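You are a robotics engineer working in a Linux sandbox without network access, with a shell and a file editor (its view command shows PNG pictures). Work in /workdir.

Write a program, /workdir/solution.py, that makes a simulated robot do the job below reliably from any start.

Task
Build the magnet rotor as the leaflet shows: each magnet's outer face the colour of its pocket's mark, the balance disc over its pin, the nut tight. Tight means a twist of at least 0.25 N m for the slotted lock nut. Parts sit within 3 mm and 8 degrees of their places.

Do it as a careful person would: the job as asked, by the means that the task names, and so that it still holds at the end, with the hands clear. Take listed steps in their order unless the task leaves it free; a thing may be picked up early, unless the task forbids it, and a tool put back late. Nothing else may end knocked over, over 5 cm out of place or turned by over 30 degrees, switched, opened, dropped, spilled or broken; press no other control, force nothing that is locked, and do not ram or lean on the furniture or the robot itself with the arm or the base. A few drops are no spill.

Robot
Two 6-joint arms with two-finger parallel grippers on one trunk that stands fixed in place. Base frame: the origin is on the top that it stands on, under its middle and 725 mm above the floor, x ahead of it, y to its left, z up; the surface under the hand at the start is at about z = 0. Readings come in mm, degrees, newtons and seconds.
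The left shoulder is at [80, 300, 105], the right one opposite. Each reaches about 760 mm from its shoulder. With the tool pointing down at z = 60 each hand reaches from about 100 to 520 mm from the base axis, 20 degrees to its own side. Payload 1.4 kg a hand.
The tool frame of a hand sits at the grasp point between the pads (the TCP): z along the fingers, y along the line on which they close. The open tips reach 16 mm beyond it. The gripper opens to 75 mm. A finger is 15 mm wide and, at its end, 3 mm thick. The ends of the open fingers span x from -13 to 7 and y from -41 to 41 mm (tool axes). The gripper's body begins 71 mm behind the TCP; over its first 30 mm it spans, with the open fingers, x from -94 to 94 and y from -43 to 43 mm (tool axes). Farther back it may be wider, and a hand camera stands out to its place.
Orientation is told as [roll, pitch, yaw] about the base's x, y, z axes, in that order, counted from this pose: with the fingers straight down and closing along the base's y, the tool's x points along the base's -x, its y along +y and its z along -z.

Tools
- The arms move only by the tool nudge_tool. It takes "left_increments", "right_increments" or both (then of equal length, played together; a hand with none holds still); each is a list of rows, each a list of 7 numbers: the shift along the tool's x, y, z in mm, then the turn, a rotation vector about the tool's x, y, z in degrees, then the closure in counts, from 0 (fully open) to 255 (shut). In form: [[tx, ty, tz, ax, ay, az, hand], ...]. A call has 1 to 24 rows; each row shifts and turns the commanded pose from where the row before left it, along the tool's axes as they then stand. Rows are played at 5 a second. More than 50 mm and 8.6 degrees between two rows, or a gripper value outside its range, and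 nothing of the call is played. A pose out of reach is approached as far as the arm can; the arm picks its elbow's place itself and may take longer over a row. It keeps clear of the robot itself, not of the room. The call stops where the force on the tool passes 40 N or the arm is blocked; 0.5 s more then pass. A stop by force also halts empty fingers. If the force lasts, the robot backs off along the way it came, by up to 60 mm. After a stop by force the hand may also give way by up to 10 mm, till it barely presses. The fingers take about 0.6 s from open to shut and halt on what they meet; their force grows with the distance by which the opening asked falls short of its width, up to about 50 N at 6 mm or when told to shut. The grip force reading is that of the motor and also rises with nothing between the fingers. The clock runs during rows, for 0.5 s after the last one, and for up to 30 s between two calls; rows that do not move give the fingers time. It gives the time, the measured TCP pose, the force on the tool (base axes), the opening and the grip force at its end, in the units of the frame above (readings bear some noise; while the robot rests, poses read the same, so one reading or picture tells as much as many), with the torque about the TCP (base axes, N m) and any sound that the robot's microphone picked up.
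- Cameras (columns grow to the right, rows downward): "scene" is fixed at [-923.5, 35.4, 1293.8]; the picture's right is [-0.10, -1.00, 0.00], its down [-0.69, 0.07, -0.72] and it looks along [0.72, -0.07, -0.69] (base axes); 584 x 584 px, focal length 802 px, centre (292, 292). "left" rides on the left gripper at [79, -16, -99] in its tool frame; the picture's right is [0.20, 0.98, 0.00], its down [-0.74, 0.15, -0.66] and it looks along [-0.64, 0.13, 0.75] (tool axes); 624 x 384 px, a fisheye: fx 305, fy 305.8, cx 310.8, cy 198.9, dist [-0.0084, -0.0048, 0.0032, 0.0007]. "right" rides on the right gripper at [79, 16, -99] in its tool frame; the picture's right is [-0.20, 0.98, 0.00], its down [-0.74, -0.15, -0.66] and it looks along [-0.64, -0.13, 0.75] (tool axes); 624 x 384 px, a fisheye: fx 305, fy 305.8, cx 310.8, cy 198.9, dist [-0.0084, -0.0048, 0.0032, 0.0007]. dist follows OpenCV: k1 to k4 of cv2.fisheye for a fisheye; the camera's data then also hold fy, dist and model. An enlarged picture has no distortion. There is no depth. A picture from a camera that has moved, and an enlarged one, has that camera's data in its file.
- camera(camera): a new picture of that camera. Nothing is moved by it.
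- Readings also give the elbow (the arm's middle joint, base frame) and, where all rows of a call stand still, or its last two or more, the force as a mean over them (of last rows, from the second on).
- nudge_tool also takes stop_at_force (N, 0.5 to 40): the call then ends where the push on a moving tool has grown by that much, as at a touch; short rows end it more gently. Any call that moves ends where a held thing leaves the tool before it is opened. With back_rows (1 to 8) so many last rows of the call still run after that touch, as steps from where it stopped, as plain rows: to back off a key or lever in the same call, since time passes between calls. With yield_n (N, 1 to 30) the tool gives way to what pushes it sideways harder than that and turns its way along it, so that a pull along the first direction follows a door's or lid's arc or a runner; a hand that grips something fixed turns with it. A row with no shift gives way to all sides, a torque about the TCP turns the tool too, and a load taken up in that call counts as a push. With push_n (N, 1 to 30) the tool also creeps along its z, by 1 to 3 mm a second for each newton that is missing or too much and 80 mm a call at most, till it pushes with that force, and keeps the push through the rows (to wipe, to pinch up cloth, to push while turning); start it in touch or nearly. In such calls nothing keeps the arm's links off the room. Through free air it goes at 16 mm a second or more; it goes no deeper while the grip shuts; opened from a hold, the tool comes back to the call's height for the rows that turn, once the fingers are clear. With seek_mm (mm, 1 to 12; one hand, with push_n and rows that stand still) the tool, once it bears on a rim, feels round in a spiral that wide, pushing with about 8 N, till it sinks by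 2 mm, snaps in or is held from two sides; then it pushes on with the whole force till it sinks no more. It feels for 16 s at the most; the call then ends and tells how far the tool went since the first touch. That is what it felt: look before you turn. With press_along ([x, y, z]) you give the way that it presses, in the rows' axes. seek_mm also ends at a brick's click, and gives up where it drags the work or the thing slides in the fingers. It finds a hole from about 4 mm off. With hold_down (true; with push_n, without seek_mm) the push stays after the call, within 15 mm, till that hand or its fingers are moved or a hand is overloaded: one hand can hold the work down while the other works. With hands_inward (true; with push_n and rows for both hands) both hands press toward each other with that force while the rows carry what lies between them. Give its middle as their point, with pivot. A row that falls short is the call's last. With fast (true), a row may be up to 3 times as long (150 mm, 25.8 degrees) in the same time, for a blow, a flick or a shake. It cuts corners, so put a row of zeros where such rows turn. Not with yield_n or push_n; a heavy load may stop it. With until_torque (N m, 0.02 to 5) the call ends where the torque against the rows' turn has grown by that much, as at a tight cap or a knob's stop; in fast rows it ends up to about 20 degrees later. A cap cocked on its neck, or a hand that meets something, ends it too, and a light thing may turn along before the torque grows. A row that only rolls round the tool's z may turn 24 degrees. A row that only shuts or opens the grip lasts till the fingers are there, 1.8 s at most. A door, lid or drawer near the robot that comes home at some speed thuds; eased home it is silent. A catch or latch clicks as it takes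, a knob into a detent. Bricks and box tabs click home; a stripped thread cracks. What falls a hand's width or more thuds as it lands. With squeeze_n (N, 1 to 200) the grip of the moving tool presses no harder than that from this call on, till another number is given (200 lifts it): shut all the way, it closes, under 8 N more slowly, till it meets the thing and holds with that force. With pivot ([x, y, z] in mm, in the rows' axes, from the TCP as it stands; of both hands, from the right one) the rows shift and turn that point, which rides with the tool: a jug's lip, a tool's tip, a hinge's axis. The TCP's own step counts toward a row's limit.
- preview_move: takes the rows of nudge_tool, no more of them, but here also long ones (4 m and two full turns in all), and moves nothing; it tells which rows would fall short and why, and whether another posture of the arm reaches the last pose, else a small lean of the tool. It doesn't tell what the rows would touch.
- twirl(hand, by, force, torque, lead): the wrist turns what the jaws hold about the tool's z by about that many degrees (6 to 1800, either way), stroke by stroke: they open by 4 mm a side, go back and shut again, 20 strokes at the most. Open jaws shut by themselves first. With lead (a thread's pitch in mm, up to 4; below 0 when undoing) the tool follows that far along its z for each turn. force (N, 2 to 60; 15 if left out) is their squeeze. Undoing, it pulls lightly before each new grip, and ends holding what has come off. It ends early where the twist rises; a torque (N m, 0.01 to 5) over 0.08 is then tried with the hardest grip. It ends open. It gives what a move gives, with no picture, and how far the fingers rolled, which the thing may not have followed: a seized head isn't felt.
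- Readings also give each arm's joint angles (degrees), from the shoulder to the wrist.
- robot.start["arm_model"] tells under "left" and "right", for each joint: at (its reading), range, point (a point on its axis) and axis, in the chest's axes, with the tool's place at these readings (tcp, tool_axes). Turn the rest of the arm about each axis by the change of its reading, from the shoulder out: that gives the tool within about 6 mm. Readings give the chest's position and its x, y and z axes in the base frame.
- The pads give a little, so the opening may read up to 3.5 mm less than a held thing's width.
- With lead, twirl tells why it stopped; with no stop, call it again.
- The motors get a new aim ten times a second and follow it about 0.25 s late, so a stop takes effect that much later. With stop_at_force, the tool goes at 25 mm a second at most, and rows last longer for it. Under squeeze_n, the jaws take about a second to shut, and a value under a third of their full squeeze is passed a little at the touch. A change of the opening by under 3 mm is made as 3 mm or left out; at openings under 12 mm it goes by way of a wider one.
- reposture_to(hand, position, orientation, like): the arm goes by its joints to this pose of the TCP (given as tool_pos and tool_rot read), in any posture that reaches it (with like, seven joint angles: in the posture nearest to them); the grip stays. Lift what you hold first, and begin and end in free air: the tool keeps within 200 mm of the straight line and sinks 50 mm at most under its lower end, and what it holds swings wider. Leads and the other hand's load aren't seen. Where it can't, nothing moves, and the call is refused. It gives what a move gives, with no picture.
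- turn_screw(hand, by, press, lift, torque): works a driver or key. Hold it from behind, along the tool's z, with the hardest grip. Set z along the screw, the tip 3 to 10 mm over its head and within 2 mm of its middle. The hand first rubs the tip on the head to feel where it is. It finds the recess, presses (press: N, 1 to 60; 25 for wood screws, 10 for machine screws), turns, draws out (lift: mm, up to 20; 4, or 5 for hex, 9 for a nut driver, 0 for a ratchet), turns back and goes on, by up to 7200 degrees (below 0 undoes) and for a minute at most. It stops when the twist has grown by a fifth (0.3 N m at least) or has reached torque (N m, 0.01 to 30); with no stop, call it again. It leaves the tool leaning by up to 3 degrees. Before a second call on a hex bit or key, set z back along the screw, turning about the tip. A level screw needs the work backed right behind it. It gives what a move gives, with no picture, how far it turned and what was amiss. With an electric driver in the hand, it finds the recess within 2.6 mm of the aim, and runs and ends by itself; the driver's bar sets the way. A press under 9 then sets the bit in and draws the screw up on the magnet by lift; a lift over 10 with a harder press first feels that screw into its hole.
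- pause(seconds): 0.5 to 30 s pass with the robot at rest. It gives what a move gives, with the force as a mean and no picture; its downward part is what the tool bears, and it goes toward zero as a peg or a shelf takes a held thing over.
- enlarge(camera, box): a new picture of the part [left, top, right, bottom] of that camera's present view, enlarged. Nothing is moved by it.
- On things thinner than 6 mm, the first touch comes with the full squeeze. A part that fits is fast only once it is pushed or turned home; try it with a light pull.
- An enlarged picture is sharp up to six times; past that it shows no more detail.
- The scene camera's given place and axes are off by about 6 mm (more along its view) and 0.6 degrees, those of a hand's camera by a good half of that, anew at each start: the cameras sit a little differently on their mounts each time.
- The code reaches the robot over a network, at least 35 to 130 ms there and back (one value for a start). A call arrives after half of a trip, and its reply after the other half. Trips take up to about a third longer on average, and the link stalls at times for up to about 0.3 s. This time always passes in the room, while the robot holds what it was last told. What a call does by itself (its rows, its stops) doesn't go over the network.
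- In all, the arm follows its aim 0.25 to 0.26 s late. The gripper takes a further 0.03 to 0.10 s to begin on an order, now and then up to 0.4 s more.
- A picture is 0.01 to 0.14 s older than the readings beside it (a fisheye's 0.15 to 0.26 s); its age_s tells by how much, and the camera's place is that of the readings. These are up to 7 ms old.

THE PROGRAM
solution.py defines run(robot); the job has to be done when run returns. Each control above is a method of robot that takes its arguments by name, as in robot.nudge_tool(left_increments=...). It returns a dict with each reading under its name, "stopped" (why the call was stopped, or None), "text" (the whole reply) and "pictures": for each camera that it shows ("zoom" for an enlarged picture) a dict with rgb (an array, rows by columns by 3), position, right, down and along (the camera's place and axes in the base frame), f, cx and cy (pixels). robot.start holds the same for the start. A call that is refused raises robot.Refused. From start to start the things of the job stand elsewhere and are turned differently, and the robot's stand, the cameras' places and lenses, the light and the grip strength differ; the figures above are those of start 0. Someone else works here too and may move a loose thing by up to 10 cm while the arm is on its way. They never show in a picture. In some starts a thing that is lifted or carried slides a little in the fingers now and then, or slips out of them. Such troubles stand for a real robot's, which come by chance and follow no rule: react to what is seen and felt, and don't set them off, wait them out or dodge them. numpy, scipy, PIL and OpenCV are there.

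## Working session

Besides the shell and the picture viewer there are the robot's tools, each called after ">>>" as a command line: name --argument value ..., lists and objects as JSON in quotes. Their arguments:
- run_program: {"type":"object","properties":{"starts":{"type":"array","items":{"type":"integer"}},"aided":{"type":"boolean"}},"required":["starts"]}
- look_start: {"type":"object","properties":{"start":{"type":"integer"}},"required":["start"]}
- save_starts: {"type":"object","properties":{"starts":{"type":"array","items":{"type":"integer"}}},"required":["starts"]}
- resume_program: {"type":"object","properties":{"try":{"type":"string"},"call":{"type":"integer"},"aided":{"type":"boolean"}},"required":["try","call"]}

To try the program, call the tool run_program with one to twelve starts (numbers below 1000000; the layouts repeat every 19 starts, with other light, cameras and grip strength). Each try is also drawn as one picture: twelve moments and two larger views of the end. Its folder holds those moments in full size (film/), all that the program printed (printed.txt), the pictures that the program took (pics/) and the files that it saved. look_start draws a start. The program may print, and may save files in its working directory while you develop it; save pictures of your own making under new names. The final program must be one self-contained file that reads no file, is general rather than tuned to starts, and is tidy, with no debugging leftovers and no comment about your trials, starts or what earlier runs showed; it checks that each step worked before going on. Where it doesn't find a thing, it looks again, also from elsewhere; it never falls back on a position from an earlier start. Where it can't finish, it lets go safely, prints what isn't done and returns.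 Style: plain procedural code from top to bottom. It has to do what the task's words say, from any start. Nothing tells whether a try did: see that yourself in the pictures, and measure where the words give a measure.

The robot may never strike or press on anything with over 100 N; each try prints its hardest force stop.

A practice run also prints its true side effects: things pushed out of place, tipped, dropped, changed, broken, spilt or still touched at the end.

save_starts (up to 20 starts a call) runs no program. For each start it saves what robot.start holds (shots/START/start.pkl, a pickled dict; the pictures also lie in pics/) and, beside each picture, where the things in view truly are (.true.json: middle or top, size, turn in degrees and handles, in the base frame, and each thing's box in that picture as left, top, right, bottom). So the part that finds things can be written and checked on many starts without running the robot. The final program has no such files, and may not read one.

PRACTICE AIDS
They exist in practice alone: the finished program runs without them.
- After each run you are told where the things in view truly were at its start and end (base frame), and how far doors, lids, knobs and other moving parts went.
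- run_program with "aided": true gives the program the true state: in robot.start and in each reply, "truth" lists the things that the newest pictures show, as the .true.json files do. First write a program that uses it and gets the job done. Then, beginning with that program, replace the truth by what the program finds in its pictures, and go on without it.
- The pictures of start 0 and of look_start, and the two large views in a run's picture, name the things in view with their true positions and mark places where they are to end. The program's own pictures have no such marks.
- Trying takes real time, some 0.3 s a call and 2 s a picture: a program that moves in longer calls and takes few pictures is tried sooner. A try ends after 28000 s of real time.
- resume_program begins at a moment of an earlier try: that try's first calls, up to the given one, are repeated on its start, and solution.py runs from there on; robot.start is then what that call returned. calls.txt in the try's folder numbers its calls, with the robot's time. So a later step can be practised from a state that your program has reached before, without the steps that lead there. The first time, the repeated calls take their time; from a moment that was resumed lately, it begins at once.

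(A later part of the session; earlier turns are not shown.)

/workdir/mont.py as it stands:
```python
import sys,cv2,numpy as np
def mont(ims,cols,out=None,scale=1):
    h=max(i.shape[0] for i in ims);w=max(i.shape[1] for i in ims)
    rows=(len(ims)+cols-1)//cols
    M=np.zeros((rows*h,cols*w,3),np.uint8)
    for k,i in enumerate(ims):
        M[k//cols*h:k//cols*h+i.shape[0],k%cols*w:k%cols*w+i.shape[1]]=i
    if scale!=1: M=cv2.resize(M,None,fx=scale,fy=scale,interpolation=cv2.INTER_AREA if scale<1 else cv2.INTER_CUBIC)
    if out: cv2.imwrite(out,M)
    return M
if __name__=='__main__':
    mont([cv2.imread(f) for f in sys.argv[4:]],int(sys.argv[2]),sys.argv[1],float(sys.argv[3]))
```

```bash
cd /workdir && cat parts/p6_handling.py
```

```text
# ---------------------------------------------------------------- planning grips

END_OVER_END = frame(MAGNET[2] * UP, turn(0, 180))       # takes a magnet into itself


def grasp_of(kind, yaw, lean):
    """A way to grip a thing: the tool's pose in the thing's frame, the grip's width and the opening before it."""
    R = leaning(yaw, lean)
    if kind is BAR:
        depth, width = MAGNET[1::-1] if yaw % 180 else MAGNET[:2]
        pose, underside = frame((MAGNET[2] - 7) * UP, R) @ frame((1, 0, -8)), -turn(2, yaw)[:, 0]
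        beyond = (carry(pose, TIP_CORNERS) @ underside).max() + 0.8 - depth / 2
        pose = shifted(pose, -underside * max(beyond, 0) * (lean <= -40))
    else:
        floor, width = (PLATE_TOP, 42.0) if kind is DISC else (0.0, 38.0)
        pose = frame((0, 0, 0), R) @ frame((-0.75, 0, -10))
        pose = raised(pose, floor + 2 - carry(pose, TIP_CORNERS)[:, 2].min())
    return Record(pose=pose, width=width, opening=width + 14, lean=lean)


def grasps_of(kind):
    """The grips with a lean of -40 and beyond are those for a magnet that lies on its side."""
    if kind is BAR:
        leans = [*range(-30, 51, 5), -40, -45, -50, -60, -75, -90, -105]
        return [grasp_of(kind, yaw, lean) for yaw in range(0, 360, 90) for lean in leans]
    return [grasp_of(kind, yaw, lean) for yaw in range(0, 360, 10) for lean in range(-20, 51, 5)]


def hooks_of(kind):
    """Ways to set the shut fingertips into the bore of the disc or the nut."""
    tip = (kind.hull[:, 2].max() - 7) * UP
    return [Record(pose=frame(tip, leaning(yaw, lean) @ turn(2, roll)) @ frame((-0.75, 0, -16)), opening=0.0, lean=lean)
            for yaw in range(0, 360, 15) for lean in range(0, 51, 5) for roll in range(-90, 91, 45)]


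def ease(cell, grasps, T, rise, spare=None):
    """For each arm and each grasp, how easily a thing is gripped at T and lifted; zero if it can't be."""
    poses, openings = T @ np.array([grasp.pose for grasp in grasps]), np.array([grasp.opening for grasp in grasps])
    tilts = np.degrees(np.arccos(np.clip(-poses[:, 2, 2], -1, 1)))
    room = np.zeros((2, len(grasps)))
    for (side, arm), opening in itertools.product(enumerate(cell.arms), set(openings)):
        tried = (openings == opening) & (tilts < 56)
        room[side, tried] = comfort(cell, arm, poses[tried], opening, rise, spare)
    return np.where(room > 1, room.clip(max=15) + 16 - 0.3 * tilts, 0)


def frames_of(thing):
    """A lying magnet may be taken by either end."""
    return [thing.pose] + [thing.pose @ END_OVER_END] * int(thing.kind is BAR and thing.pose[2, 2] < 0.7)


def ease_on_bench(cell, grasps, thing, T):
    """The same on the bench, where a grip counts for less if it has been tried in vain or gives no view of the thing."""
    score, poses = ease(cell, grasps, T, HOVER, thing), T @ np.array([grasp.pose for grasp in grasps])
    for side, arm in enumerate(cell.arms):
        eyes = (raised(poses, HOVER) @ arm.mount)[:, :3, 3]
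        doubts = 1.5 * ~in_sight(eyes, carry(T, thing.kind.middle), [] if thing.holder else screens(cell, thing), 3)
        for old in arm.tried:
            doubts += norm((poses - old) * [1, 1, 1, 0.02], axis=(1, 2)) < 0.7
        score[side] = score[side].clip(max=32 / (1 + 2.5 * doubts))
    return score


def ease_of_taking(cell, grasps, thing):
    return np.max([ease_on_bench(cell, grasps, thing, T) for T in frames_of(thing)], axis=0)


def ease_of_giving(cell, grasps, thing, place):
    """The same for a place on the core, where the hand's camera must also have a fair view of the work."""
    rise = (30 if thing.kind is BAR else SHAFT_TOP + 20) - place[2, 3]
    score, mouth = ease(cell, grasps, cell.core.pose @ place, rise, thing), raised(place, -place[2, 3])
    for side, arm in enumerate(cell.arms):
        eyes = (mouth @ np.array([grasp.pose for grasp in grasps]) @ arm.mount)[:, :3, 3]
        slant = np.degrees(np.arctan2(norm(eyes[:, :2] - mouth[:2, 3], axis=1), eyes[:, 2]))
        score[side, (slant > 72) | (slant < 36) & (thing.kind is DISC)] = 0
        if thing.kind is BAR:
            hidden = ~in_sight(eyes, mouth[:3, 3], [drum(11, 0, SHAFT_TOP, 8)], 6)
            score[side] = np.where(hidden | (slant > 62), score[side].clip(max=8), score[side])
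    return score


def best_of(cell, scores):
    """The place of the best score; after setbacks chance has a say, so that another way gets tried."""
    scores = np.where(scores > 0, scores + cell.chance.uniform(0, 3 * cell.setbacks, scores.shape), 0)
    return np.unravel_index(scores.argmax(), scores.shape)


def elbow_room(cell, thing, spots):
    """How far each spot on the bench is from the robot and from all that is known but this thing."""
    blocks = [[*row[:6], -50, 900] for arm in cell.arms for row in obstacles(cell, arm, thing) if row[6] < 0]
    return gaps(spots + 400 * UP, blocks)


def bare_spots(cell, thing, near):
    """Spots on the bench with room for a thing, nearest first."""
    need = thing.kind.radius + 25
    spots = BENCH[::9, ::9][cell.room[::9, ::9] > need]
    spots = spots[(elbow_room(cell, thing, spots) > need) & (spots[:, 0] > 120)]
    return sorted(spots, key=lambda spot: apart(spot, near))[:60]


def stages(cell, thing):
    """Poses on the bare bench in which a thing can be set down, those on its way to the core first."""
    sides = [np.eye(3)]
    if thing.kind is BAR and thing.pose[2, 2] < 0.7:
        sides += [max(LYING, key=lambda R: R[2] @ T[2, :3]) for T in frames_of(thing)]
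    spots = bare_spots(cell, thing, (thing.pose + cell.core.pose) / 2)
    return [resting(thing.kind, spot, turn(2, yaw) @ R) for spot in spots for R in sides for yaw in range(0, 360, 45)]


def choose_stage(cell, thing, grasps, take, give):
    """Where to set a thing down so that the next grip takes it further: the pose, and the ease of getting there."""
    if thing.pose[2, 2] < 0.7:
        give = np.maximum(give, [8 * (grasp.lean in (-45, -50)) for grasp in grasps])
    best, most = None, 0
    for T in stages(cell, thing):
        there = ease(cell, grasps, T, HOVER, thing)
        first = np.minimum(take, there)
        score = min(first.max(), np.minimum(there, give).max()) + first.max() / 100
        if score > most:
            best, most = (T, first), score
        if most > 0.85 * min(take.max(), give.max(), 28):
            break
    if best is None:
        raise Trouble(f"no arm can handle the {thing.kind.name} where it is")
    return best


def best_stroke(cell, thing, low, high):
    """The arm, the grasp and the range of its yaw for turning a thing on the shaft, between two heights."""
    yaws, strokes, scores = np.arange(0, 720, 5), [], []
    for arm, lean in itertools.product(cell.arms, range(0, 41, 5)):
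        grasp = grasp_of(thing.kind, 0, lean)
        poses = cell.core.pose @ frame(low * UP, turn(2, yaws)) @ grasp.pose
        fit = comfort(cell, arm, poses, grasp.opening, high - low, thing) > 6
        for first, beyond in np.flatnonzero(np.diff(np.r_[0, fit, 0])).reshape(-1, 2):
            strokes.append(Record(arm=arm, grasp=grasp, low=yaws[first], high=yaws[beyond - 1]))
            scores.append((min(yaws[beyond - 1] - yaws[first], 200) - lean) / 5)
    if max(scores, default=0) < 5:
        raise Trouble(f"no arm can turn the {thing.kind.name}")
    return strokes[best_of(cell, np.array(scores))[0]]


# ---------------------------------------------------------------- handling

def sight(cell, arm, thing):
    """The pose of a thing on the bench as seen from where the arm is; if it isn't there, it counts as missing."""
    base = thing.holder or thing
    T = measure(cell, arm, base)
    T = measure(cell, arm, base, 35) if T is None else T
    if T is None:
        mislay(cell, base, base.pose)
        raise Trouble(f"the {base.kind.name} is not where it was")
    T = read_details(cell, base, T)
    if thing not in cell.things:
        raise Trouble("the magnet is not in its slot")
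    return T if base is thing else T @ thing.slot


def sight_core(cell, arm):
    core = measure(cell, arm, cell.core)
    core = measure(cell, arm, cell.core, 30) if core is None else core
    if core is None:
        raise Trouble("the core is out of sight")
    return core


def sight_on_shaft(cell, arm, thing):
    """The core's pose, with the slot of a thing on its shaft measured anew."""
    core = sight_core(cell, arm)
    if not measure_on_shaft(cell, thing, core):
        mislay(cell, thing, thing.pose)
        raise Trouble(f"the {thing.kind.name} does not show on the shaft")
    return core


def shut_on(cell, arm, goal, grasp, name):
    """Go to a pose and shut the fingers there on a thing. Returns by how much the pose was missed."""
    glide(cell, arm, goal, rest=1)
    settle(cell, arm, goal, 1.2)
    off = step_between(goal, tool(arm))
    if norm(off[:3]) < 4:
        set_opening(cell, arm, 0)
    say('grip', off, 'width', arm.width)
    if not -3.5 < arm.width - grasp.width < 1.5:
        set_opening(cell, arm, grasp.opening)
        raise Trouble(f"the fingers did not close on the {name}")
    return off


def grip(cell, arm, thing, grasp, T):
    """Come down on a thing at T and take hold of it."""
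    float_to(cell, arm, raised(T @ grasp.pose, 22))
    off = shut_on(cell, arm, T @ grasp.pose, grasp, thing.kind.name)
    arm.load, arm.load_seen, arm.grasp, arm.bare_sag = thing, False, grasp, arm.sag.copy()
    arm.hold = arm.gripped = frame(-off[:3] * [0.5, 0, 0.7]) @ inv(grasp.pose)
    thing.holder, thing.sighting, thing.handled = None, None, True


def approach(cell, arm, thing, grasp):
    """Bring the hand over a thing, ready for this grasp. Returns the thing's pose as seen from there."""
    planned = thing.pose
    arm.tried.append(planned @ grasp.pose)
    travel(cell, arm, joints_for(arm, raised(planned @ grasp.pose, HOVER)), grasp.opening)
    T = sight(cell, arm, thing)
    if apart(T, planned) > 20 or norm(step_between(planned, T)[3:]) > 12:
        raise Trouble(f"the {thing.kind.name} lies otherwise than thought")
    return T


def pick(cell, side, thing, grasp):
    """Pick a thing up from the bench or from its holder, and lift it. Returns the arm."""
    arm = cell.arms[side]
    thing.pose = max(frames_of(thing), key=lambda T: ease_on_bench(cell, [grasp], thing, T)[side, 0])
    say('pick', thing.kind.name, arm.name, thing.pose[:3, 3], 'lean', grasp.lean, 'width', grasp.width)
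    T = approach(cell, arm, thing, grasp)
    grip(cell, arm, thing, grasp, T)
    float_to(cell, arm, raised(T @ grasp.pose, HOVER), 8)
    return arm


def rake(cell, thing):
    """Slide a disc or nut that lies too far out or too close in for a grip to a better place, by its bore."""
    hooks, grasps = hooks_of(thing.kind), grasps_of(thing.kind)
    for spot in bare_spots(cell, thing, thing.pose):
        way = np.linspace(thing.pose[:3, 3], spot, 13)
        poses, room = [shifted(thing.pose, point - way[0]) for point in way], elbow_room(cell, thing, way)
        if room.min() >= min(room[0], thing.kind.radius) and ease(cell, grasps, poses[-1], HOVER, thing).max() > 18:
            scores = np.min([ease_on_bench(cell, hooks, thing, T) for T in poses[::4]], axis=0)
            if scores.max() > 0:
                break
    else:
        raise Trouble(f"no arm reaches the {thing.kind.name}")
    side, index = best_of(cell, scores)
    arm = cell.arms[side]
    say('rake', arm.name, way[0], spot, scores.max(), hooks[index].pose[:3, 2], joints(arm, poses[0] @ hooks[index].pose))
    park(cell, arm)
    hooked = approach(cell, arm, thing, hooks[index]) @ hooks[index].pose
    thing.pose, thing.sighting, thing.handled = poses[-1], None, True
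    float_to(cell, arm, raised(hooked, 20))
    pressed = raised(hooked, -hooks[index].lean / 4)       # or leaning fingers would ride up over the rim
    glide(cell, arm, pressed, 5, rest=1)
    say('hooked', step_between(hooked, tool(arm)), tool(arm)[:3, 3] - hooked[:3, 3])
    swing(cell, arm, [joints_for(arm, shifted(pressed, point - way[0])) for point in way], 8, rest=1)
    say('dragged', tool(arm)[:3, 3] - hooked[:3, 3] - spot + way[0])
    float_to(cell, arm, raised(shifted(hooked, spot - way[0]), HOVER))
    sight(cell, arm, thing)


def load_offset(arm, T):
    return step_between(T, tool(arm) @ arm.hold)


def on_shaft(cell, T):
    return apart(T, cell.core.pose) < 9 and T[2, 3] < CORE_TOP + SHAFT_TOP - 2


def let_go(cell, arm, rise):
    """Take the pressure off, open the fingers and draw the hand up."""
    glide(cell, arm, tool(arm))
    thing, arm.load, arm.sag = arm.load, None, arm.bare_sag
    thing.pose = tool(arm) @ arm.hold
    if on_shaft(cell, thing.pose):
        thing.holder, thing.slot = cell.core, inv(cell.core.pose) @ thing.pose
    set_opening(cell, arm, arm.grasp.width + 9)
    glide(cell, arm, raised(tool(arm), rise), rest=2)


def put_down(cell, arm, T):
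    """Set the load on the bench."""
    thing = arm.load
    travel(cell, arm, joints_for(arm, raised(T @ inv(arm.hold), 35)))
    measure_load(cell, arm, close_up(cell, arm, carry(tool(arm) @ arm.hold, thing.kind.hull), 14))
    float_to(cell, arm, raised(T @ inv(arm.hold), 14), 8)
    glide(cell, arm, raised(T @ inv(arm.hold), -8), 2.5, rest=1)
    say('put down', load_offset(arm, T), _seen(arm, T))
    let_go(cell, arm, HOVER)
    thing.pose = shifted(T, (thing.pose - T)[:3, 3] * [1, 1, 0])


def fetch(cell, thing, places, costs=0):
    """Get a thing into a hand that can take it to one of these places on the core. Returns the arm and the place.

    Where no single grip will do, the thing is set down on the bench and gripped anew.
    """
    grasps = grasps_of(thing.kind)
    for _ in range(4):
        take = ease_of_taking(cell, grasps, thing)
        give = np.array([ease_of_giving(cell, grasps, thing, place) for place in places])
        direct = np.minimum(take, give)
        say('fetch', take.max(), give.max(), direct.max())
        if take.max() < 9 and thing.kind is not BAR:
            rake(cell, thing)
            continue
        if direct.max() > 7:
            number, side, index = best_of(cell, np.where(direct > 7, direct + 20 - np.reshape(costs, (-1, 1, 1)), 0))
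            return pick(cell, side, thing, grasps[index]), places[number]
        stage, scores = choose_stage(cell, thing, grasps, take, give.max(0))
        say('stage', stage[:3, 3], stage[2, :3], scores.max())
        side, index = best_of(cell, scores)
        put_down(cell, pick(cell, side, thing, grasps[index]), stage)
    raise Trouble(f"no grip takes the {thing.kind.name} to the core")


def line_up(cell, arm, place, tolerance):
    """Bring the load by sight to a place in the core's frame. Returns the core's pose as last seen."""
    for _ in range(4):
        core = sight_core(cell, arm)
        off, goal = load_offset(arm, core @ place), core @ place @ inv(arm.hold)
        say('line up', off, step_between(arm.gripped, arm.hold), _seen(arm, place))
        if not within_reach(cell, arm, goal) or arm.load.kind is BAR and not arm.load_seen:
            raise Trouble(f"the {arm.load.kind.name} sits badly in the fingers")
        if norm(off[:2]) < tolerance and abs(off[2]) < 2.5 and norm(off[3:]) < 2:
            break
        if norm(off[:3]) > 3:
            float_to(cell, arm, goal, 6)
        settle(cell, arm, goal, 0.7 * tolerance, arm.hold[:3, 3])
    return core


def give_way(arm, q, force):
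    """Degrees by which the soft joints yield to a force on the load."""
    T = links(arm, q + 0.01 * np.vstack([np.zeros(6), np.eye(6)]))[2] @ arm.hold
    levers = (T[1:, :3, 3] - T[0, :3, 3]) / np.radians(0.01) / 1000
    return np.degrees(levers @ force / STIFFNESS)


def skid_of(arm):
    """How far the load would skid along a rim for each millimetre that the hand is pressed down on it."""
    q = joints(arm, arm.reading)
    way = ((links(arm, q + give_way(arm, q, UP))[2] - links(arm, q)[2]) @ arm.hold)[:3, 3]
    return way / way[2] * [1, 1, 0]


def feel_round(cell, arm, T):
    """Press the load lightly on a rim and lead it in a spiral round the tool pose T."""
    spiral = np.tile(ring(1, 0, 8), (3, 1)) * np.linspace(2.7, 8, 24)[:, None]
    q = joints_for(arm, np.array([T, *(shifted(T, step) for step in spiral), T]))
    swing(cell, arm, q + give_way(arm, q[0], -2.5 * UP), 30)


def enter(cell, arm, mouth, above, tolerance):
    """Take the load to a mouth, given in the core's frame, and lower it in; where it lands on the rim, feel round."""
    travel(cell, arm, joints_for(arm, cell.core.pose @ raised(mouth, above) @ inv(arm.hold)))
    for attempt in range(6):
        aim = -1.4 * skid_of(arm) @ (cell.core.pose @ mouth)[:3, :3] + cell.chance.normal(0, 0.3 * attempt, 3) * [1, 1, 0]
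        goal = line_up(cell, arm, mouth @ frame(aim + 3.5 * UP), tolerance) @ mouth
        glide(cell, arm, goal @ frame(aim - 7 * UP) @ inv(arm.hold), 3.5, rest=1)
        say('enter', attempt, aim, load_offset(arm, goal))
        if load_offset(arm, goal)[2] > -3.5:
            feel_round(cell, arm, goal @ inv(arm.hold))
            say('  felt', load_offset(arm, goal))
        if load_offset(arm, goal)[2] < -2:
            glide(cell, arm, goal @ frame(-12 * UP) @ inv(arm.hold), 3.5, rest=1)
        core = sight_core(cell, arm)
        off = load_offset(arm, core @ mouth)
        say('  seen', off, _seen(arm, mouth))
        if off[2] < -6 and norm(off[:2]) < 4:
            return core
        glide(cell, arm, raised(tool(arm), 4 - off[2]), 4, rest=1)
    raise Trouble(f"the {arm.load.kind.name} does not go in")


def hand_yaw(stroke, axis):
    middle = (stroke.low + stroke.high) / 2
    return middle + wrap(heading((inv(axis) @ tool(stroke.arm))[:3, 1]) - 90 - middle)


def stroke_pose(stroke, axis, yaw, height=0.0):
    return axis @ flat(height * UP, yaw) @ stroke.grasp.pose


def sweep(cell, stroke, axis, yaw, lead=0.0, pace=8.0):
    """Take the hand round the shaft from where it is to this yaw, sinking by the lead for each turn."""
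    start = hand_yaw(stroke, axis)
    corners = [joints_for(stroke.arm, stroke_pose(stroke, axis, angle, lead * (angle - stroke.high) / 360))
               for angle in np.linspace(start, yaw, 2 + int(abs(yaw - start) / 7))[1:]]
    swing(cell, stroke.arm, corners, 30.0, pace, rest=2)


def free_hands(cell):
    """Draw back from whatever is near, and set down what is held."""
    for arm in cell.arms:
        if arm.load is not None and on_shaft(cell, tool(arm) @ arm.hold):
            let_go(cell, arm, 0)
        rises = [rise for rise in (15, 30, 45, 60) if slack(arm, raised(tool(arm), rise)) > 0]
        if rises and tool(arm)[2, 3] < CORE_TOP + SHAFT_TOP + 30:
            glide(cell, arm, raised(tool(arm), max(rises)), rest=1)
        if arm.load is not None:
            arm.load.pose = tool(arm) @ arm.hold
            grasps = [Record(pose=inv(arm.hold), opening=arm.grasp.opening, lean=0)]
            take = np.array([[20.0 * (other is arm)] for other in cell.arms])
            put_down(cell, arm, choose_stage(cell, arm.load, grasps, take, take)[0])
```

```bash
cd /workdir && cat parts/p7_job.py; cat dev.py; cat t42.py; cat build.py; cat ed.py
```

```text
# ---------------------------------------------------------------- the job

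def set_up(robot):
    missing = [new_thing(kind) for kind in (CORE, HOLDER, HOLDER, DISC, NUT)]
    cell = Record(robot=robot, arms=[], things=[], sightings=[], missing=missing, core=missing[0], filled=set(),
                  room=None, pin=None, chance=np.random.default_rng(0), setbacks=0)
    for name, side in (("left", 1), ("right", -1)):
        cell.arms.append(Record(name=name, foot=np.array([60.0, 300.0 * side, 0.0]), errors=np.zeros(9), warmth=0.0,
                                sag=np.array([0, 0.2, -0.2, 0.05, 0, 0]), lag=np.zeros(6), opening=OPEN, load=None,
                                parked=PARKED + [40 * side, 0, 0, 0, 0, 0], tried=[]))
    listen(cell, robot.start)
    for arm in cell.arms:
        picture = robot.start["pictures"][arm.name]
        left, _, right = np.linalg.svd(np.column_stack([picture[axis] for axis in ("right", "down", "along")]))
        arm.mount = inv(arm.reading) @ frame(picture["position"], left @ right)
        arm.lens = view_of(picture, np.eye(4))
        arm.command = arm.reading
    return cell


def draw_in(cell, arm):
    """From the starting pose first back towards the arm's own foot, then up into the parked pose."""
    T = tool(arm)
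    inward = (arm.foot - T[:3, 3]) * [1, 1, 0]
    glide(cell, arm, shifted(T, 80 * inward / norm(inward) + 25 * UP), 25)
    swing(cell, arm, [TUCKED, PARKED], rest=2)


def look_round(cell):
    """Calibrate the cameras and look over the bench."""
    for arm in cell.arms:
        for q in [PARKED, *lookouts(cell, arm, (0, 35))]:
            travel(cell, arm, q, OPEN)
            if calibrate_camera(cell, arm):
                break
        else:
            raise Trouble(f"the {arm.name} camera does not make out its fingers")
    survey(cell)


def find_pin(cell):
    """Look at the core from several sides for the direction of its pin, which is that of a red pocket."""
    search(cell)
    arm = min(cell.arms, key=lambda arm: apart(arm.foot, cell.core.pose))
    details = {angle: [] for angle in range(0, 360, 90)}
    for count, q in enumerate(viewpoints(cell, arm, cell.core, 115 + 15 * cell.setbacks)):
        travel(cell, arm, q, OPEN)
        core = measure(cell, arm, cell.core, 25)
        for angle in details if core is not None else ():
            detail = pin_detail(cell.core.view, core @ flat((0, 0, 0), angle))
            details[angle] += [] if detail is None else [detail]
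        means = {angle: np.mean(values or [0]) for angle, values in details.items()}
        say('pin', {angle: np.round(100 * np.array(values)) for angle, values in details.items()})
        second, best = sorted(means.values())[2:]
        if count >= 2 and best > max(0.07 / (1 + cell.setbacks), 2 * second):
            cell.pin = max(means, key=means.get)
            return
    raise Trouble("the pin does not show")


def choose_magnet(cell, wanted):
    """Share the magnets out among the empty pockets. Returns the easiest pair with one of the wanted pockets."""
    grasps, magnets, empty = grasps_of(BAR), all_of(cell, BAR), sorted(set(range(8)) - cell.filled)
    take = np.array([ease_of_taking(cell, grasps, magnet) for magnet in magnets])
    give = np.array([ease_of_giving(cell, grasps, magnets[0], pocket(index, -RELEASE_DEPTH)) for index in empty])
    score = np.minimum(take[:, None], give).max((2, 3))
    loose = np.array([magnet.holder is None for magnet in magnets]) & take.any((1, 2))
    score += 20 * (score > 7) + 30 / (1 + cell.setbacks) * np.outer(loose, np.isin(empty, wanted))
    score += cell.chance.uniform(0, 3 * cell.setbacks, score.shape)
    pairs = [pair for pair in zip(*linear_sum_assignment(score, maximize=True)) if empty[pair[1]] in wanted]
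    say('pairs', [(int(r), empty[c], int(score[r, c])) for r, c in zip(*linear_sum_assignment(score, maximize=True))])
    row, column = max(pairs, key=lambda pair: score[pair])
    return magnets[row], empty[column]


def inspect_pocket(cell, arm, index):
    """Look whether a pocket is full: from where the arm is, or else from the pocket's own side."""
    core = measure(cell, arm, cell.core)
    if core is not None and read_pockets(cell, core)[index] is not None:
        return
    mouth = cell.core.pose @ pocket(index)
    for q in sorted(viewpoints(cell, arm, cell.core), key=lambda q: apart(true_pose(arm, q) @ arm.mount, mouth)):
        travel(cell, arm, q, OPEN)
        core = measure(cell, arm, cell.core, 25)
        if core is not None and read_pockets(cell, core)[index] is not None:
            return


def fit_magnet(cell, pockets, count):
    """Fill one more of these pockets, unless so many of them are full already."""
    search(cell)
    if len(cell.filled & set(pockets)) >= count:
        return
    magnet, index = choose_magnet(cell, pockets)
    arm, place = fetch(cell, magnet, [pocket(index, -RELEASE_DEPTH)])
    core = enter(cell, arm, pocket(index), 30, 0.7)
    glide(cell, arm, core @ place @ inv(arm.hold), 4, rest=1)
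    say('deep', index, load_offset(arm, core @ place))
    if load_offset(arm, core @ place)[2] > 7:
        raise Trouble("the magnet sticks in its pocket")
    let_go(cell, arm, 30)
    mislay(cell, magnet, magnet.pose)
    inspect_pocket(cell, arm, index)
    say('released', _true('magnet', magnet.pose[:3, 3]))
    search(cell)
    if index not in cell.filled:
        raise Trouble("the magnet is not in its pocket")


def lower_disc(cell, arm, place):
    """Lower the disc along the shaft, let it go, and look how it sits; over the pin, feel round for the hole."""
    disc = arm.load
    if abs(wrap(heading(place[:3, 0]) - cell.pin)) < 1:
        core = line_up(cell, arm, raised(place, PIN_TOP + 4), 1.3)
        for yaw in (0, 3, -3, 6, -6):
            glide(cell, arm, core @ place @ flat(-5 * UP, yaw) @ inv(arm.hold), 3, rest=1)
            say('lower', yaw, load_offset(arm, core @ place), _seen(arm, place))
            if load_offset(arm, core @ place)[2] < 4:
                break
    else:
        glide(cell, arm, cell.core.pose @ raised(place, PIN_TOP - 5) @ inv(arm.hold), 3, rest=1)
    let_go(cell, arm, 35)
    sight_on_shaft(cell, arm, disc)


def find_hole(cell, disc):
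    """Look at the disc on the shaft from one side after another until its hole shows."""
    arm = min(cell.arms, key=lambda arm: apart(arm.foot, cell.core.pose))
    for q in viewpoints(cell, arm, cell.core, 115 + 15 * cell.setbacks):
        travel(cell, arm, q, OPEN)
        sight_on_shaft(cell, arm, disc)
        if disc.hole_shows:
            return


def turn_disc(cell, disc):
    """Lift the disc off the pin that it rests on, and turn its hole towards the pin."""
    if not disc.hole_shows:
        find_hole(cell, disc)
    stroke = best_stroke(cell, disc, 0, PIN_TOP + 35)
    arm, span = stroke.arm, stroke.high - stroke.low
    amount = np.clip(wrap(cell.pin - heading(disc.slot[:3, 0])), -span, span)
    first = (stroke.low + stroke.high - amount) / 2
    travel(cell, arm, joints_for(arm, stroke_pose(stroke, cell.core.pose, first, PIN_TOP + 35)), stroke.grasp.opening)
    core = sight_on_shaft(cell, arm, disc)
    yaw = heading(disc.slot[:3, 0])
    amount = np.clip(wrap(cell.pin - yaw), stroke.low - first - 5, stroke.high - first + 5)
    say('turn disc', yaw, cell.pin, amount, stroke.low, stroke.high, first)
    if disc.slot[2, 3] < 2.5:
        return
    grip(cell, arm, disc, grasp_of(DISC, first - yaw, stroke.grasp.lean), core @ disc.slot)
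    float_to(cell, arm, stroke_pose(stroke, core, first, PIN_TOP + 4), 4)
    sweep(cell, stroke, raised(core, PIN_TOP + 4), first + amount)
    lower_disc(cell, arm, flat((0, 0, 0), yaw + amount))


def fit_disc(cell):
    search(cell)
    disc = all_of(cell, DISC)[0]
    if disc.holder is None:
        offsets = np.arange(-180, 180, 30)
        places = [flat((0, 0, 0), cell.pin + offset) for offset in offsets]
        arm, place = fetch(cell, disc, places, 9 * (offsets != 0) + abs(offsets) / 30)
        enter(cell, arm, raised(place, SHAFT_TOP), 20, 1.3)
        lower_disc(cell, arm, place)
    for _ in range(5):
        if disc.slot[2, 3] < 2.5:
            return
        turn_disc(cell, disc)
    raise Trouble("the disc does not go over its pin")


def start_nut(cell, nut):
    """Put the nut on the shaft and lower it until the thread takes it."""
    places = [flat(HUB_TOP * UP, yaw) for yaw in range(0, 360, 30)]
    arm, place = fetch(cell, nut, places)
    core = enter(cell, arm, raised(place, SHAFT_TOP - HUB_TOP), 20, 1.3)
    glide(cell, arm, core @ raised(place, NUT_CATCH - HUB_TOP - 3) @ inv(arm.hold), 3, rest=1)
    say('nut down', load_offset(arm, core), _seen(arm, place))
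    let_go(cell, arm, 25)


def turn_nut(cell, stroke, nut):
    """Give the nut one stroke, in short pulls once it is nearly down. Tells whether it withstood a firm one."""
    arm, span = stroke.arm, stroke.high - stroke.low
    axis = raised(sight_on_shaft(cell, arm, nut), nut.slot[2, 3] + 1.5)
    shut_on(cell, arm, stroke_pose(stroke, axis, stroke.high), stroke.grasp, NUT.name)
    down, slack_twist = nut.slot[2, 3] < HUB_TOP + 1.5, arm.moment[2]
    for yaw in np.linspace(stroke.high, stroke.low, 2 + down * int(span / 30))[1:]:
        sweep(cell, stroke, axis, yaw, PITCH + 1, 4.0 if down else 8.0)
        firm = down and arm.moment[2] - slack_twist > FIRM_TWIST
        say('swept', stroke.high - hand_yaw(stroke, axis), slack_twist, arm.moment * 10, _true(NUT.name))
        if firm:
            break
    set_opening(cell, arm, stroke.grasp.opening)
    sweep(cell, stroke, axis, stroke.high)
    return firm


def fit_nut(cell):
    """Run the nut down stroke by stroke until it has withstood a firm pull twice in a row."""
    search(cell)
    nut = all_of(cell, NUT)[0]
    if nut.holder is None:
        start_nut(cell, nut)
    stroke = best_stroke(cell, nut, HUB_TOP, NUT_CATCH + 25)
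    say('stroke', stroke.arm.name, stroke.grasp.lean, stroke.low, stroke.high)
    above = stroke_pose(stroke, cell.core.pose, stroke.high, NUT_CATCH + 25)
    travel(cell, stroke.arm, joints_for(stroke.arm, above), stroke.grasp.opening)
    firm_pulls = 0
    for _ in range(4 + int(2000 / (stroke.high - stroke.low))):
        firm_pulls = firm_pulls + 1 if turn_nut(cell, stroke, nut) else 0
        if firm_pulls == 2:
            return
    raise Trouble("the nut does not come tight")


def persist(cell, step, *details):
    """Carry out a step; after a setback clear the hands and try again. Tells whether it got done."""
    for arm in cell.arms:
        arm.tried = []
    for cell.setbacks in range(10):
        try:
            if cell.setbacks:
                free_hands(cell)
            step(cell, *details)
            _save(cell)
            return True
        except (Trouble, cell.robot.Refused) as trouble:
            print(f"Setback: {trouble}.")
            say('SETBACK', trouble)
    return False


def stand_clear(cell):
    free_hands(cell)
    for arm in cell.arms:
        park(cell, arm)


def run(robot):
    cell = set_up(robot)
    for arm in cell.arms:
        draw_in(cell, arm)
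    steps = [("looking over the bench", look_round), ("finding the pin", find_pin)]
    for colour, pockets in (("red", (0, 2, 4, 6)), ("blue", (1, 3, 5, 7))):
        steps += [(f"{colour}-out magnet {count}", fit_magnet, pockets, count) for count in (1, 2, 3, 4)]
    steps += [("the balance disc", fit_disc), ("the lock nut", fit_nut)]
    while steps and persist(cell, *steps[0][1:]):
        steps.pop(0)
    undone = [step[0] for step in steps] + ["drawing the hands back"] * (not persist(cell, stand_clear))
    print("Not done: " + ", ".join(undone) + "." if undone else "The rotor is built.")


# ================================================================ DEV
import pickle as _pk, time as _time
np.set_printoptions(precision=1, suppress=True, linewidth=200)
_D = Record(n=0, log=[], t=0, truth={}, lines=[], calls=0, fits=[], moves=[])
def say(*a):
    _D.lines.append(f'[{_D.calls} {_D.t:.0f}] ' + ' '.join(f'{x:.2f}' if isinstance(x, (float, np.floating)) else str(x) for x in a))
class _Robot:
    def __init__(s, r): s.r = r; s.start = r.start; s.Refused = r.Refused; s._t(r.start)
    def _t(s, rep):
        if 'truth' in rep: _D.truth = rep['truth']
    def __getattr__(s, name):
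        def call(**kw):
            rep = getattr(s.r, name)(**kw); _D.calls += 1; s._t(rep)
            _D.t = rep.get('time', _D.t)
            _D.log.append((_D.calls, name, kw, {k: v for k, v in rep.items() if k not in ('pictures', 'truth')}))
            known = ('time', 'left_', 'right_', 'chest', 'left joints', 'right joints')
            odd = [l for l in rep['text'].split('\n') if not l.startswith(known)]
            if name not in ('enlarge', 'camera') and (odd or rep['stopped']): say('!!', name, rep['stopped'], odd)
            return rep
        return call
_NAMES = {'lock nut': 'slotted lock nut', 'magnet': 'rotor magnet'}
def _true(name, near=None):
    T = [t for t in _D.truth if t['name'] == _NAMES.get(name, name)]
    if near is not None: T = sorted(T, key=lambda t: norm(np.array(t['centre']) - near))[:1]
    return [(t['centre'], t['yaw'], t['tilt'], t.get('foot_top_z')) for t in T]
def _seen(arm, place): return _true(arm.load.kind.name, (tool(arm) @ arm.hold)[:3, 3])
_fit = fit_edges
def fit_edges(view, model, guess, spread, *a, **k):
    T, q = _fit(view, model, guess, spread, *a, **k)
    im = np.ascontiguousarray(np.uint8(view.rgb[:, :, ::-1].clip(0, 255))); E = placed(visible_edges(view, model, T), T)
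    if len(E) > 2:
        sc = scale_at(view, T[:3, 3]); seen, across, found = find_edges(view, E, .8 * sc); uv = project(view, E[:, :3])
        for p, g in zip(uv, found & (norm(seen - uv, axis=1) < max(.5 * sc, 1))):
            cv2.circle(im, (int(round(p[0])), int(round(p[1]))), 1, (0, 255, 0) if g else (255, 0, 255), -1)
    _D.n += 1
    cv2.putText(im, f'{_D.n} c{_D.calls} q{q:.2f}', (5, 22), 0, .7, (0, 255, 255), 2)
    cv2.imwrite(f'fit{_D.n:03d}.jpg', im)
    say('fit', _D.n, f'q {q:.2f}', 'n', len(E), step_between(guess, T))
    _D.fits.append(dict(n=_D.n, call=_D.calls, pose=view.pose, f=view.f, centre=view.centre, bodies=view.bodies, warmth=getattr(view, 'warmth', 0), guess=guess, T=T, q=q))
    return T, q
_play = play
def play(cell, arm, path, rest=0, **o):
    q0, r0 = joints(arm, arm.command), joints(arm, arm.reading)
    ok = _play(cell, arm, path, rest, **o)
    _D.moves.append((_D.calls, arm.name, q0, r0, np.reshape(path, (-1, 6)), joints(arm, arm.command), joints(arm, arm.reading), rest, arm.load and arm.load.kind.name))
    return ok
_KINDS = dict(CORE=CORE, HOLDER=HOLDER, BAR=BAR, DISC=DISC, NUT=NUT, LEAFLET=LEAFLET)
def _save(cell):
    def pack(o, memo):
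        if isinstance(o, _Robot): return ('@', 'robot')
        if isinstance(o, Record):
            for k, v in _KINDS.items():
                if o is v: return ('@', k)
            if hasattr(o, 'features'): return None
            if id(o) not in memo:
                memo[id(o)] = d = {'@': 1}; d.update({k: pack(v, memo) for k, v in vars(o).items()})
            return memo[id(o)]
        if isinstance(o, list): return [pack(v, memo) for v in o]
        return o
    _pk.dump(pack(cell, {}), open(f'cell{_D.calls}.pkl', 'wb'))
def _load(blob, robot):
    def un(o, memo):
        if isinstance(o, tuple) and len(o) == 2 and isinstance(o[0], str) and o[0] == '@': return robot if o[1] == 'robot' else _KINDS[o[1]]
        if isinstance(o, dict) and '@' in o:
            if id(o) not in memo:
                memo[id(o)] = r = Record(); vars(r).update({k: un(v, memo) for k, v in o.items() if k != '@'})
            return memo[id(o)]
        if isinstance(o, list): return [un(v, memo) for v in o]
        return o
    d = _pk.loads(blob); cell = un(d, {})
    for arm in cell.arms: vars(arm).setdefault('tried', []); vars(arm).setdefault('parked', PARKED + [40 * np.sign(arm.foot[1]), 0, 0, 0, 0, 0])
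    for arm in cell.arms: arm.lens = view_of(robot.r.camera(camera=arm.name)['pictures'][arm.name], np.eye(4))
    return cell
_run = run
_Robot.Refused = None
def run(robot):
    try: _run(_Robot(robot))
    finally:
        open('dev.txt', 'w').write('\n'.join(_D.lines) + '\n'); _pk.dump((_D.log, _D.fits, _D.moves), open('dev.pkl', 'wb'))
from off import *
import time
ims=[]
def test(run,cellno,gone,calls,spot,filled=None):
    cell=load_cell(f'{run}/cell{cellno}.pkl');log,fits,files=load_fits(run)
    for g in gone: cell.things.remove(min(all_of(cell,BAR),key=lambda m:apart(m.pose,g)))
    views=[fit_view([f for f in fits if f['call']==c][-1],files) for c in calls]
    for v in views: v.bodies=v.bodies[:4]
    space=(grid(2.0,56,56,36)+spot+[0,0,14]).reshape(57,57,37,3)
    t=time.time();clues=[(v.pose[:3,3],*strange_colours(cell,v,space)) for v in views];print('clues',time.time()-t)
    for k in range(3):
        t=time.time();T,hit,miss=fit_colours(cell,space,clues);print(carry(T,BAR.middle),T[2,:3],hit,miss,time.time()-t)
    for v in views: ims.append(overlay(behind(v,v.bodies+screens(cell,new_thing(BAR))),magnet_edges,T))
test('runs/033_start115',141,[(534,-267)],(157,162,166),np.array([548,-256,14.]))
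test('runs/033_start114',395,[(535,-234)],(607,615,668),np.array([370,-170,105.]))
cv2.imwrite('tmp/m.png',cv2.resize(np.vstack([np.hstack(ims[:3]),np.hstack(ims[3:])]),None,fx=.7,fy=.7))
import glob,sys
"""build.py final | dev | <experiment.py>"""
mode=sys.argv[1]
src=''.join(open(f).read() for f in sorted(glob.glob('parts/p*.py')))
if mode=='final':
    src=''.join(l for l in src.splitlines(True) if not l.lstrip().startswith(('say(', '_save(')))
else:
    if mode!='dev': src+='\n\n'+open(mode).read()
    src+=open('dev.py').read()
    import os
    if os.environ.get('CELL'): src+='_BLOB = '+repr(open(os.environ['CELL'],'rb').read())+'\n'
compile(src,'solution.py','exec')
open(sys.argv[2] if len(sys.argv)>2 else 'solution.py','w').write(src);print(src.count('\n'),'lines')
def sub(f,a,b,n=1):
    f=f if '/' in f or f.endswith('.py') else [g for g in __import__('glob').glob('/workdir/parts/p*.py') if g.split('/')[-1].startswith(f)][0]
    s=open(f).read(); assert a in s,(f,a); open(f,'w').write(s.replace(a,b) if n==0 else s.replace(a,b,n))
def redef(f,name,new):
    """replace a top-level def by new text"""
    import re,glob
    f=[g for g in glob.glob('/workdir/parts/p*.py') if g.split('/')[-1].startswith(f)][0]
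    s=open(f).read(); a=s.index('\ndef '+name+'(')+1
    m=re.search(r'\n\n\n(?=\S)',s[a:]); b=a+m.start()+1 if m else len(s)
    open(f,'w').write(s[:a]+new.strip('\n')+'\n'+s[b:] if new.strip() else s[:a-2]+s[b:])
```

```bash
cd /workdir && ls runs | tail -50 | tr '\n' ' '; echo; for d in runs/03[0-3]_*; do n=$(grep -c "slipped" $d/dev.txt 2>/dev/null); s=$(grep -c "slid?" $d/dev.txt 2>/dev/null); echo -n "$d:$n/$s "; done; echo; grep -h -B4 "SETBACK.*slipped" runs/03[0-3]_*/dev.txt | cut -c1-150 | grep -v "fit " | head -120; cat st.sh; cat e9.py; cat off.py
```

```text
011_start8 012_start8 013_start8 014_start201 014_start202 014_start203 015_start1 016_start1 017_start1 018_start0 018_start8 019_start0 020_start0 021_start1 021_start10 021_start14 021_start3 022_start7 023_start7 024_start0 025_start0 026_start10 026_start18 026_start3 026_start7 027_start7 028_start40 028_start44 028_start49 028_start50 028_start51 028_start54 028_start55 028_start62 029_start62 030_start62 031_start62 032_start62 033_start114 033_start115 033_start118 033_start119 033_start120 033_start122 033_start123 033_start126 033_start128 033_start129 033_start130 033_start132 
runs/030_start62:0/1 runs/031_start62:0/0 runs/032_start62:0/0 runs/033_start114:3/10 runs/033_start115:1/2 runs/033_start118:0/5 runs/033_start119:1/4 runs/033_start120:0/0 runs/033_start122:0/0 runs/033_start123:0/0 runs/033_start126:0/3 runs/033_start128:0/5 runs/033_start129:1/1 runs/033_start130:0/6 runs/033_start132:0/3 
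[251 423] slots [np.float64(-1.0), np.float64(0.0), np.float64(0.0), np.float64(0.0)]
[252 425] float [ 1.9  1.2  0.1 -0.3  0.1 -0.5] [-1.9  0.9 -3.3  2.  -2.6 -3.3] [0 1 1 1 0 0]
[257 431] grip [-0.6  0.4  0.5 -0.2  0.1 -0.1] width 7.20
[258 433] !! nudge_tool stopped in row 7 (right hand): the held thing left the tool; the commanded pose is now the measured one ['stopped in row 7 (ri
[258 433] SETBACK the magnet slipped out of the fingers
--
[333 546] float [ 1.   0.7  1.2  0.3  0.3 -0.3] [-2.3  0.8 -4.4  3.3  4.8 -1.5] [1 1 1 1 0 1]
[340 553] grip [ 0.5 -0.1 -0.4  0.2 -0.  -0.1] width 7.20
[341 556] float [ 7.2  2.1  7.7 -0.5  1.   0.2] [ -1.1  -4.6 -13.3   6.7   1.7  -0.2] [0 1 1 1 0 0]
[342 558] !! nudge_tool stopped in row 4 (right hand): the held thing left the tool; the commanded pose is now the measured one ['stopped in row 4 (ri
[342 558] SETBACK the magnet slipped out of the fingers
--
[419 698] grip [ 1.1  0.1  0.3 -0.2  0.   0.2] width 24.90
[420 700] float [ 3.8  1.7 -0.1 -0.5  0.8  0.2] [ 0.1 -1.1 -1.  -6.3 -5.   1.6] [0 1 1 1 0 0]
[421 701] float [ 0.3 -0.   0.1 -0.1  0.2 -0.2] [ 0.  -1.1  0.9 -1.4 -0.5 -1.9] [0 0 0 1 0 0]
[422 705] !! nudge_tool stopped in row 18 (right hand): the held thing left the tool; the commanded pose is now the measured one ['stopped in row 18 (
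[422 705] SETBACK the magnet slipped out of the fingers
--
[145 255] float [-2.1 -2.6 -1.2  0.3 -0.3 -0. ] [ 0.9 -2.2  7.3 -0.9  0.   0.5] [0 0 0 0 0 0]
[146 256] float [-1.3 -2.1  0.4  0.2 -0.3 -0. ] [ 0.6 -2.6  3.9  2.2 -0.5  0.5] [0 0 1 0 0 0]
[152 263] grip [ 0.6  0.6 -0.2 -0.1  0.  -0. ] width 7.10
[153 266] !! nudge_tool stopped in row 8 (right hand): the held thing left the tool; the commanded pose is now the measured one ['stopped in row 8 (ri
[153 266] SETBACK the magnet slipped out of the fingers
--
[313 470] float [ 0.9  1.   3.1  0.4 -0.2 -0.2] [-1.5 -7.   4.9 -1.3  3.5  0.5] [0 1 1 0 0 0]
[314 471] float [ 1.5  1.7 -0.2 -0.3  0.2 -0. ] [-1.4 -1.5  1.8  0.7 -2.7  0.9] [0 1 0 0 0 0]
[316 474] grip [ 0.3 -0.2 -0.9  0.2 -0.3 -0.1] width 25.20
[317 476] !! nudge_tool stopped in row 7 (right hand): the held thing left the tool; the commanded pose is now the measured one ['stopped in row 7 (ri
[317 476] SETBACK the magnet slipped out of the fingers
--
[146 250] slots [np.float64(0.0), None, np.float64(1.0), np.float64(-0.8636363636363636)]
[147 252] float [ 0.8 -1.   0.9  0.4  0.   0. ] [-2.3 -1.4 -0.1 -1.7  0.   1. ] [0 1 1 1 0 0]
[152 258] grip [ 0.2  0.2 -0.5 -0.2  0.1 -0.1] width 25.20
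[153 260] !! nudge_tool stopped in row 5 (right hand): the held thing left the tool; the commanded pose is now the measured one ['stopped in row 5 (ri
[153 260] SETBACK the magnet slipped out of the fingers
#!/bin/bash
# st.sh NNN : short overview of each start of a run
for d in runs/$1_start*; do echo "== $d"; grep -E "SETBACK|!!|\] rake|stage|put down|enter [2-9]|turn disc|lower -?[36]" $d/dev.txt | sed -E 's/; the commanded.*//' | cut -c1-150 | head -${2:-14}; done
def run(robot):
    cell = _load(_BLOB, robot)
    for t in cell.things + cell.missing: vars(t).setdefault('hole_shows', False)
    steps = []
    for colour, pockets in (("red", (0, 2, 4, 6)), ("blue", (1, 3, 5, 7))):
        steps += [(f"{colour}-out magnet {count}", fit_magnet, pockets, count) for count in (1, 2, 3, 4)]
    steps += [("the balance disc", fit_disc), ("the lock nut", fit_nut)]
    while steps and persist(cell, *steps[0][1:]):
        steps.pop(0)
    undone = [step[0] for step in steps] + ["drawing the hands back"] * (not persist(cell, stand_clear))
    print("Not done: " + ", ".join(undone) + "." if undone else "The rotor is built.")
"""offline helpers: load the program as a module, reload views of a run"""
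import subprocess,pickle,glob,json,cv2,numpy as np,importlib,sys,os
src=''.join(open(f).read() for f in sorted(glob.glob('/workdir/parts/p*.py')))
exec(compile(src,'prog','exec'))
def say(*a): print(*[f'{x:.2f}' if isinstance(x,(float,np.floating)) else x for x in a])
np.set_printoptions(precision=2,suppress=True,linewidth=200)
from mont import mont
def load_fits(run):
    log,fits,moves=pickle.load(open(run+'/dev.pkl','rb'))[:3]
    calls=[c for c,n,k,r in log if n in('enlarge','camera')]
    files=sorted((f for f in glob.glob(run+'/pics/*.png') if not os.path.basename(f).startswith('000')),key=lambda f:int(os.path.basename(f).split('_')[0]))
    return log,fits,dict(zip(calls,files))
def fit_view(f,files):
    c=max(k for k in files if k<=f['call']);p=json.load(open(files[c][:-4]+'.json'));p['rgb']=cv2.imread(files[c])[:,:,::-1].copy()
    return view_of(p,f['pose'],f['bodies'])
def overlay(view,model,T,s=1,crop=False):
    im=cv2.resize(np.ascontiguousarray(np.uint8(view.rgb[:,:,::-1].clip(0,255))),None,fx=s,fy=s,interpolation=cv2.INTER_CUBIC);E=placed(visible_edges(view,model,T),T)
    if len(E)<3: return im
    sc=scale_at(view,T[:3,3]);seen,across,found=find_edges(view,E,.8*sc);uv=project(view,E[:,:3])
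    for p,g in zip(uv,found&(norm(seen-uv,axis=1)<max(.5*sc,1))):
        cv2.circle(im,tuple(int(round(x)) for x in (p+.5)*s-.5),1,(0,255,0) if g else (255,0,255),-1)
    if crop:
        m=(uv.max(0)+uv.min(0))/2*s;h=int((uv.max(0)-uv.min(0)).max()*s*.6)
        im=cv2.getRectSubPix(im,(2*h,2*h),tuple(m));im=cv2.resize(im,(500,500))
    return im
_KINDS = dict(CORE=CORE, HOLDER=HOLDER, BAR=BAR, DISC=DISC, NUT=NUT, LEAFLET=LEAFLET)
def load_cell(path):
    def un(o, memo):
        if isinstance(o, tuple) and len(o) == 2 and isinstance(o[0], str) and o[0] == '@': return None if o[1] == 'robot' else _KINDS[o[1]]
        if isinstance(o, dict) and '@' in o:
            if id(o) not in memo:
                memo[id(o)] = r = Record(); vars(r).update({k: un(v, memo) for k, v in o.items() if k != '@'})
            return memo[id(o)]
        if isinstance(o, list): return [un(v, memo) for v in o]
        return o
    c=un(pickle.load(open(path,'rb')), {});[(vars(a).setdefault('tried',[]),vars(a).setdefault('parked',PARKED+[40*np.sign(a.foot[1]),0,0,0,0,0])) for a in c.arms];return c
def why(cell,arm,q,opening,spare=None):
    blocks=obstacles(cell,arm,spare);centres,TT=link_spheres(arm,q[None])
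    sp=hand_spheres(arm,opening);pts=np.vstack([carry(TT[0],sp[:,:3]),centres[0]]);rad=np.r_[sp[:,3],[48]*9]
    out=[]
    for b in blocks+[[*arm.foot[:2], 0, *size] for size in FOOT]:
        g=gaps(pts+[0,0,1000],[[*b[:6],b[6]+1000,b[7]+1000]])-rad
        if list(b[:2])==list(arm.foot[:2]): g=g[:len(sp)]
        out.append((round(float(g.min()),1),int(g.argmin()),np.array(b,float).round().astype(int).tolist()))
    return sorted(out)[0]
```

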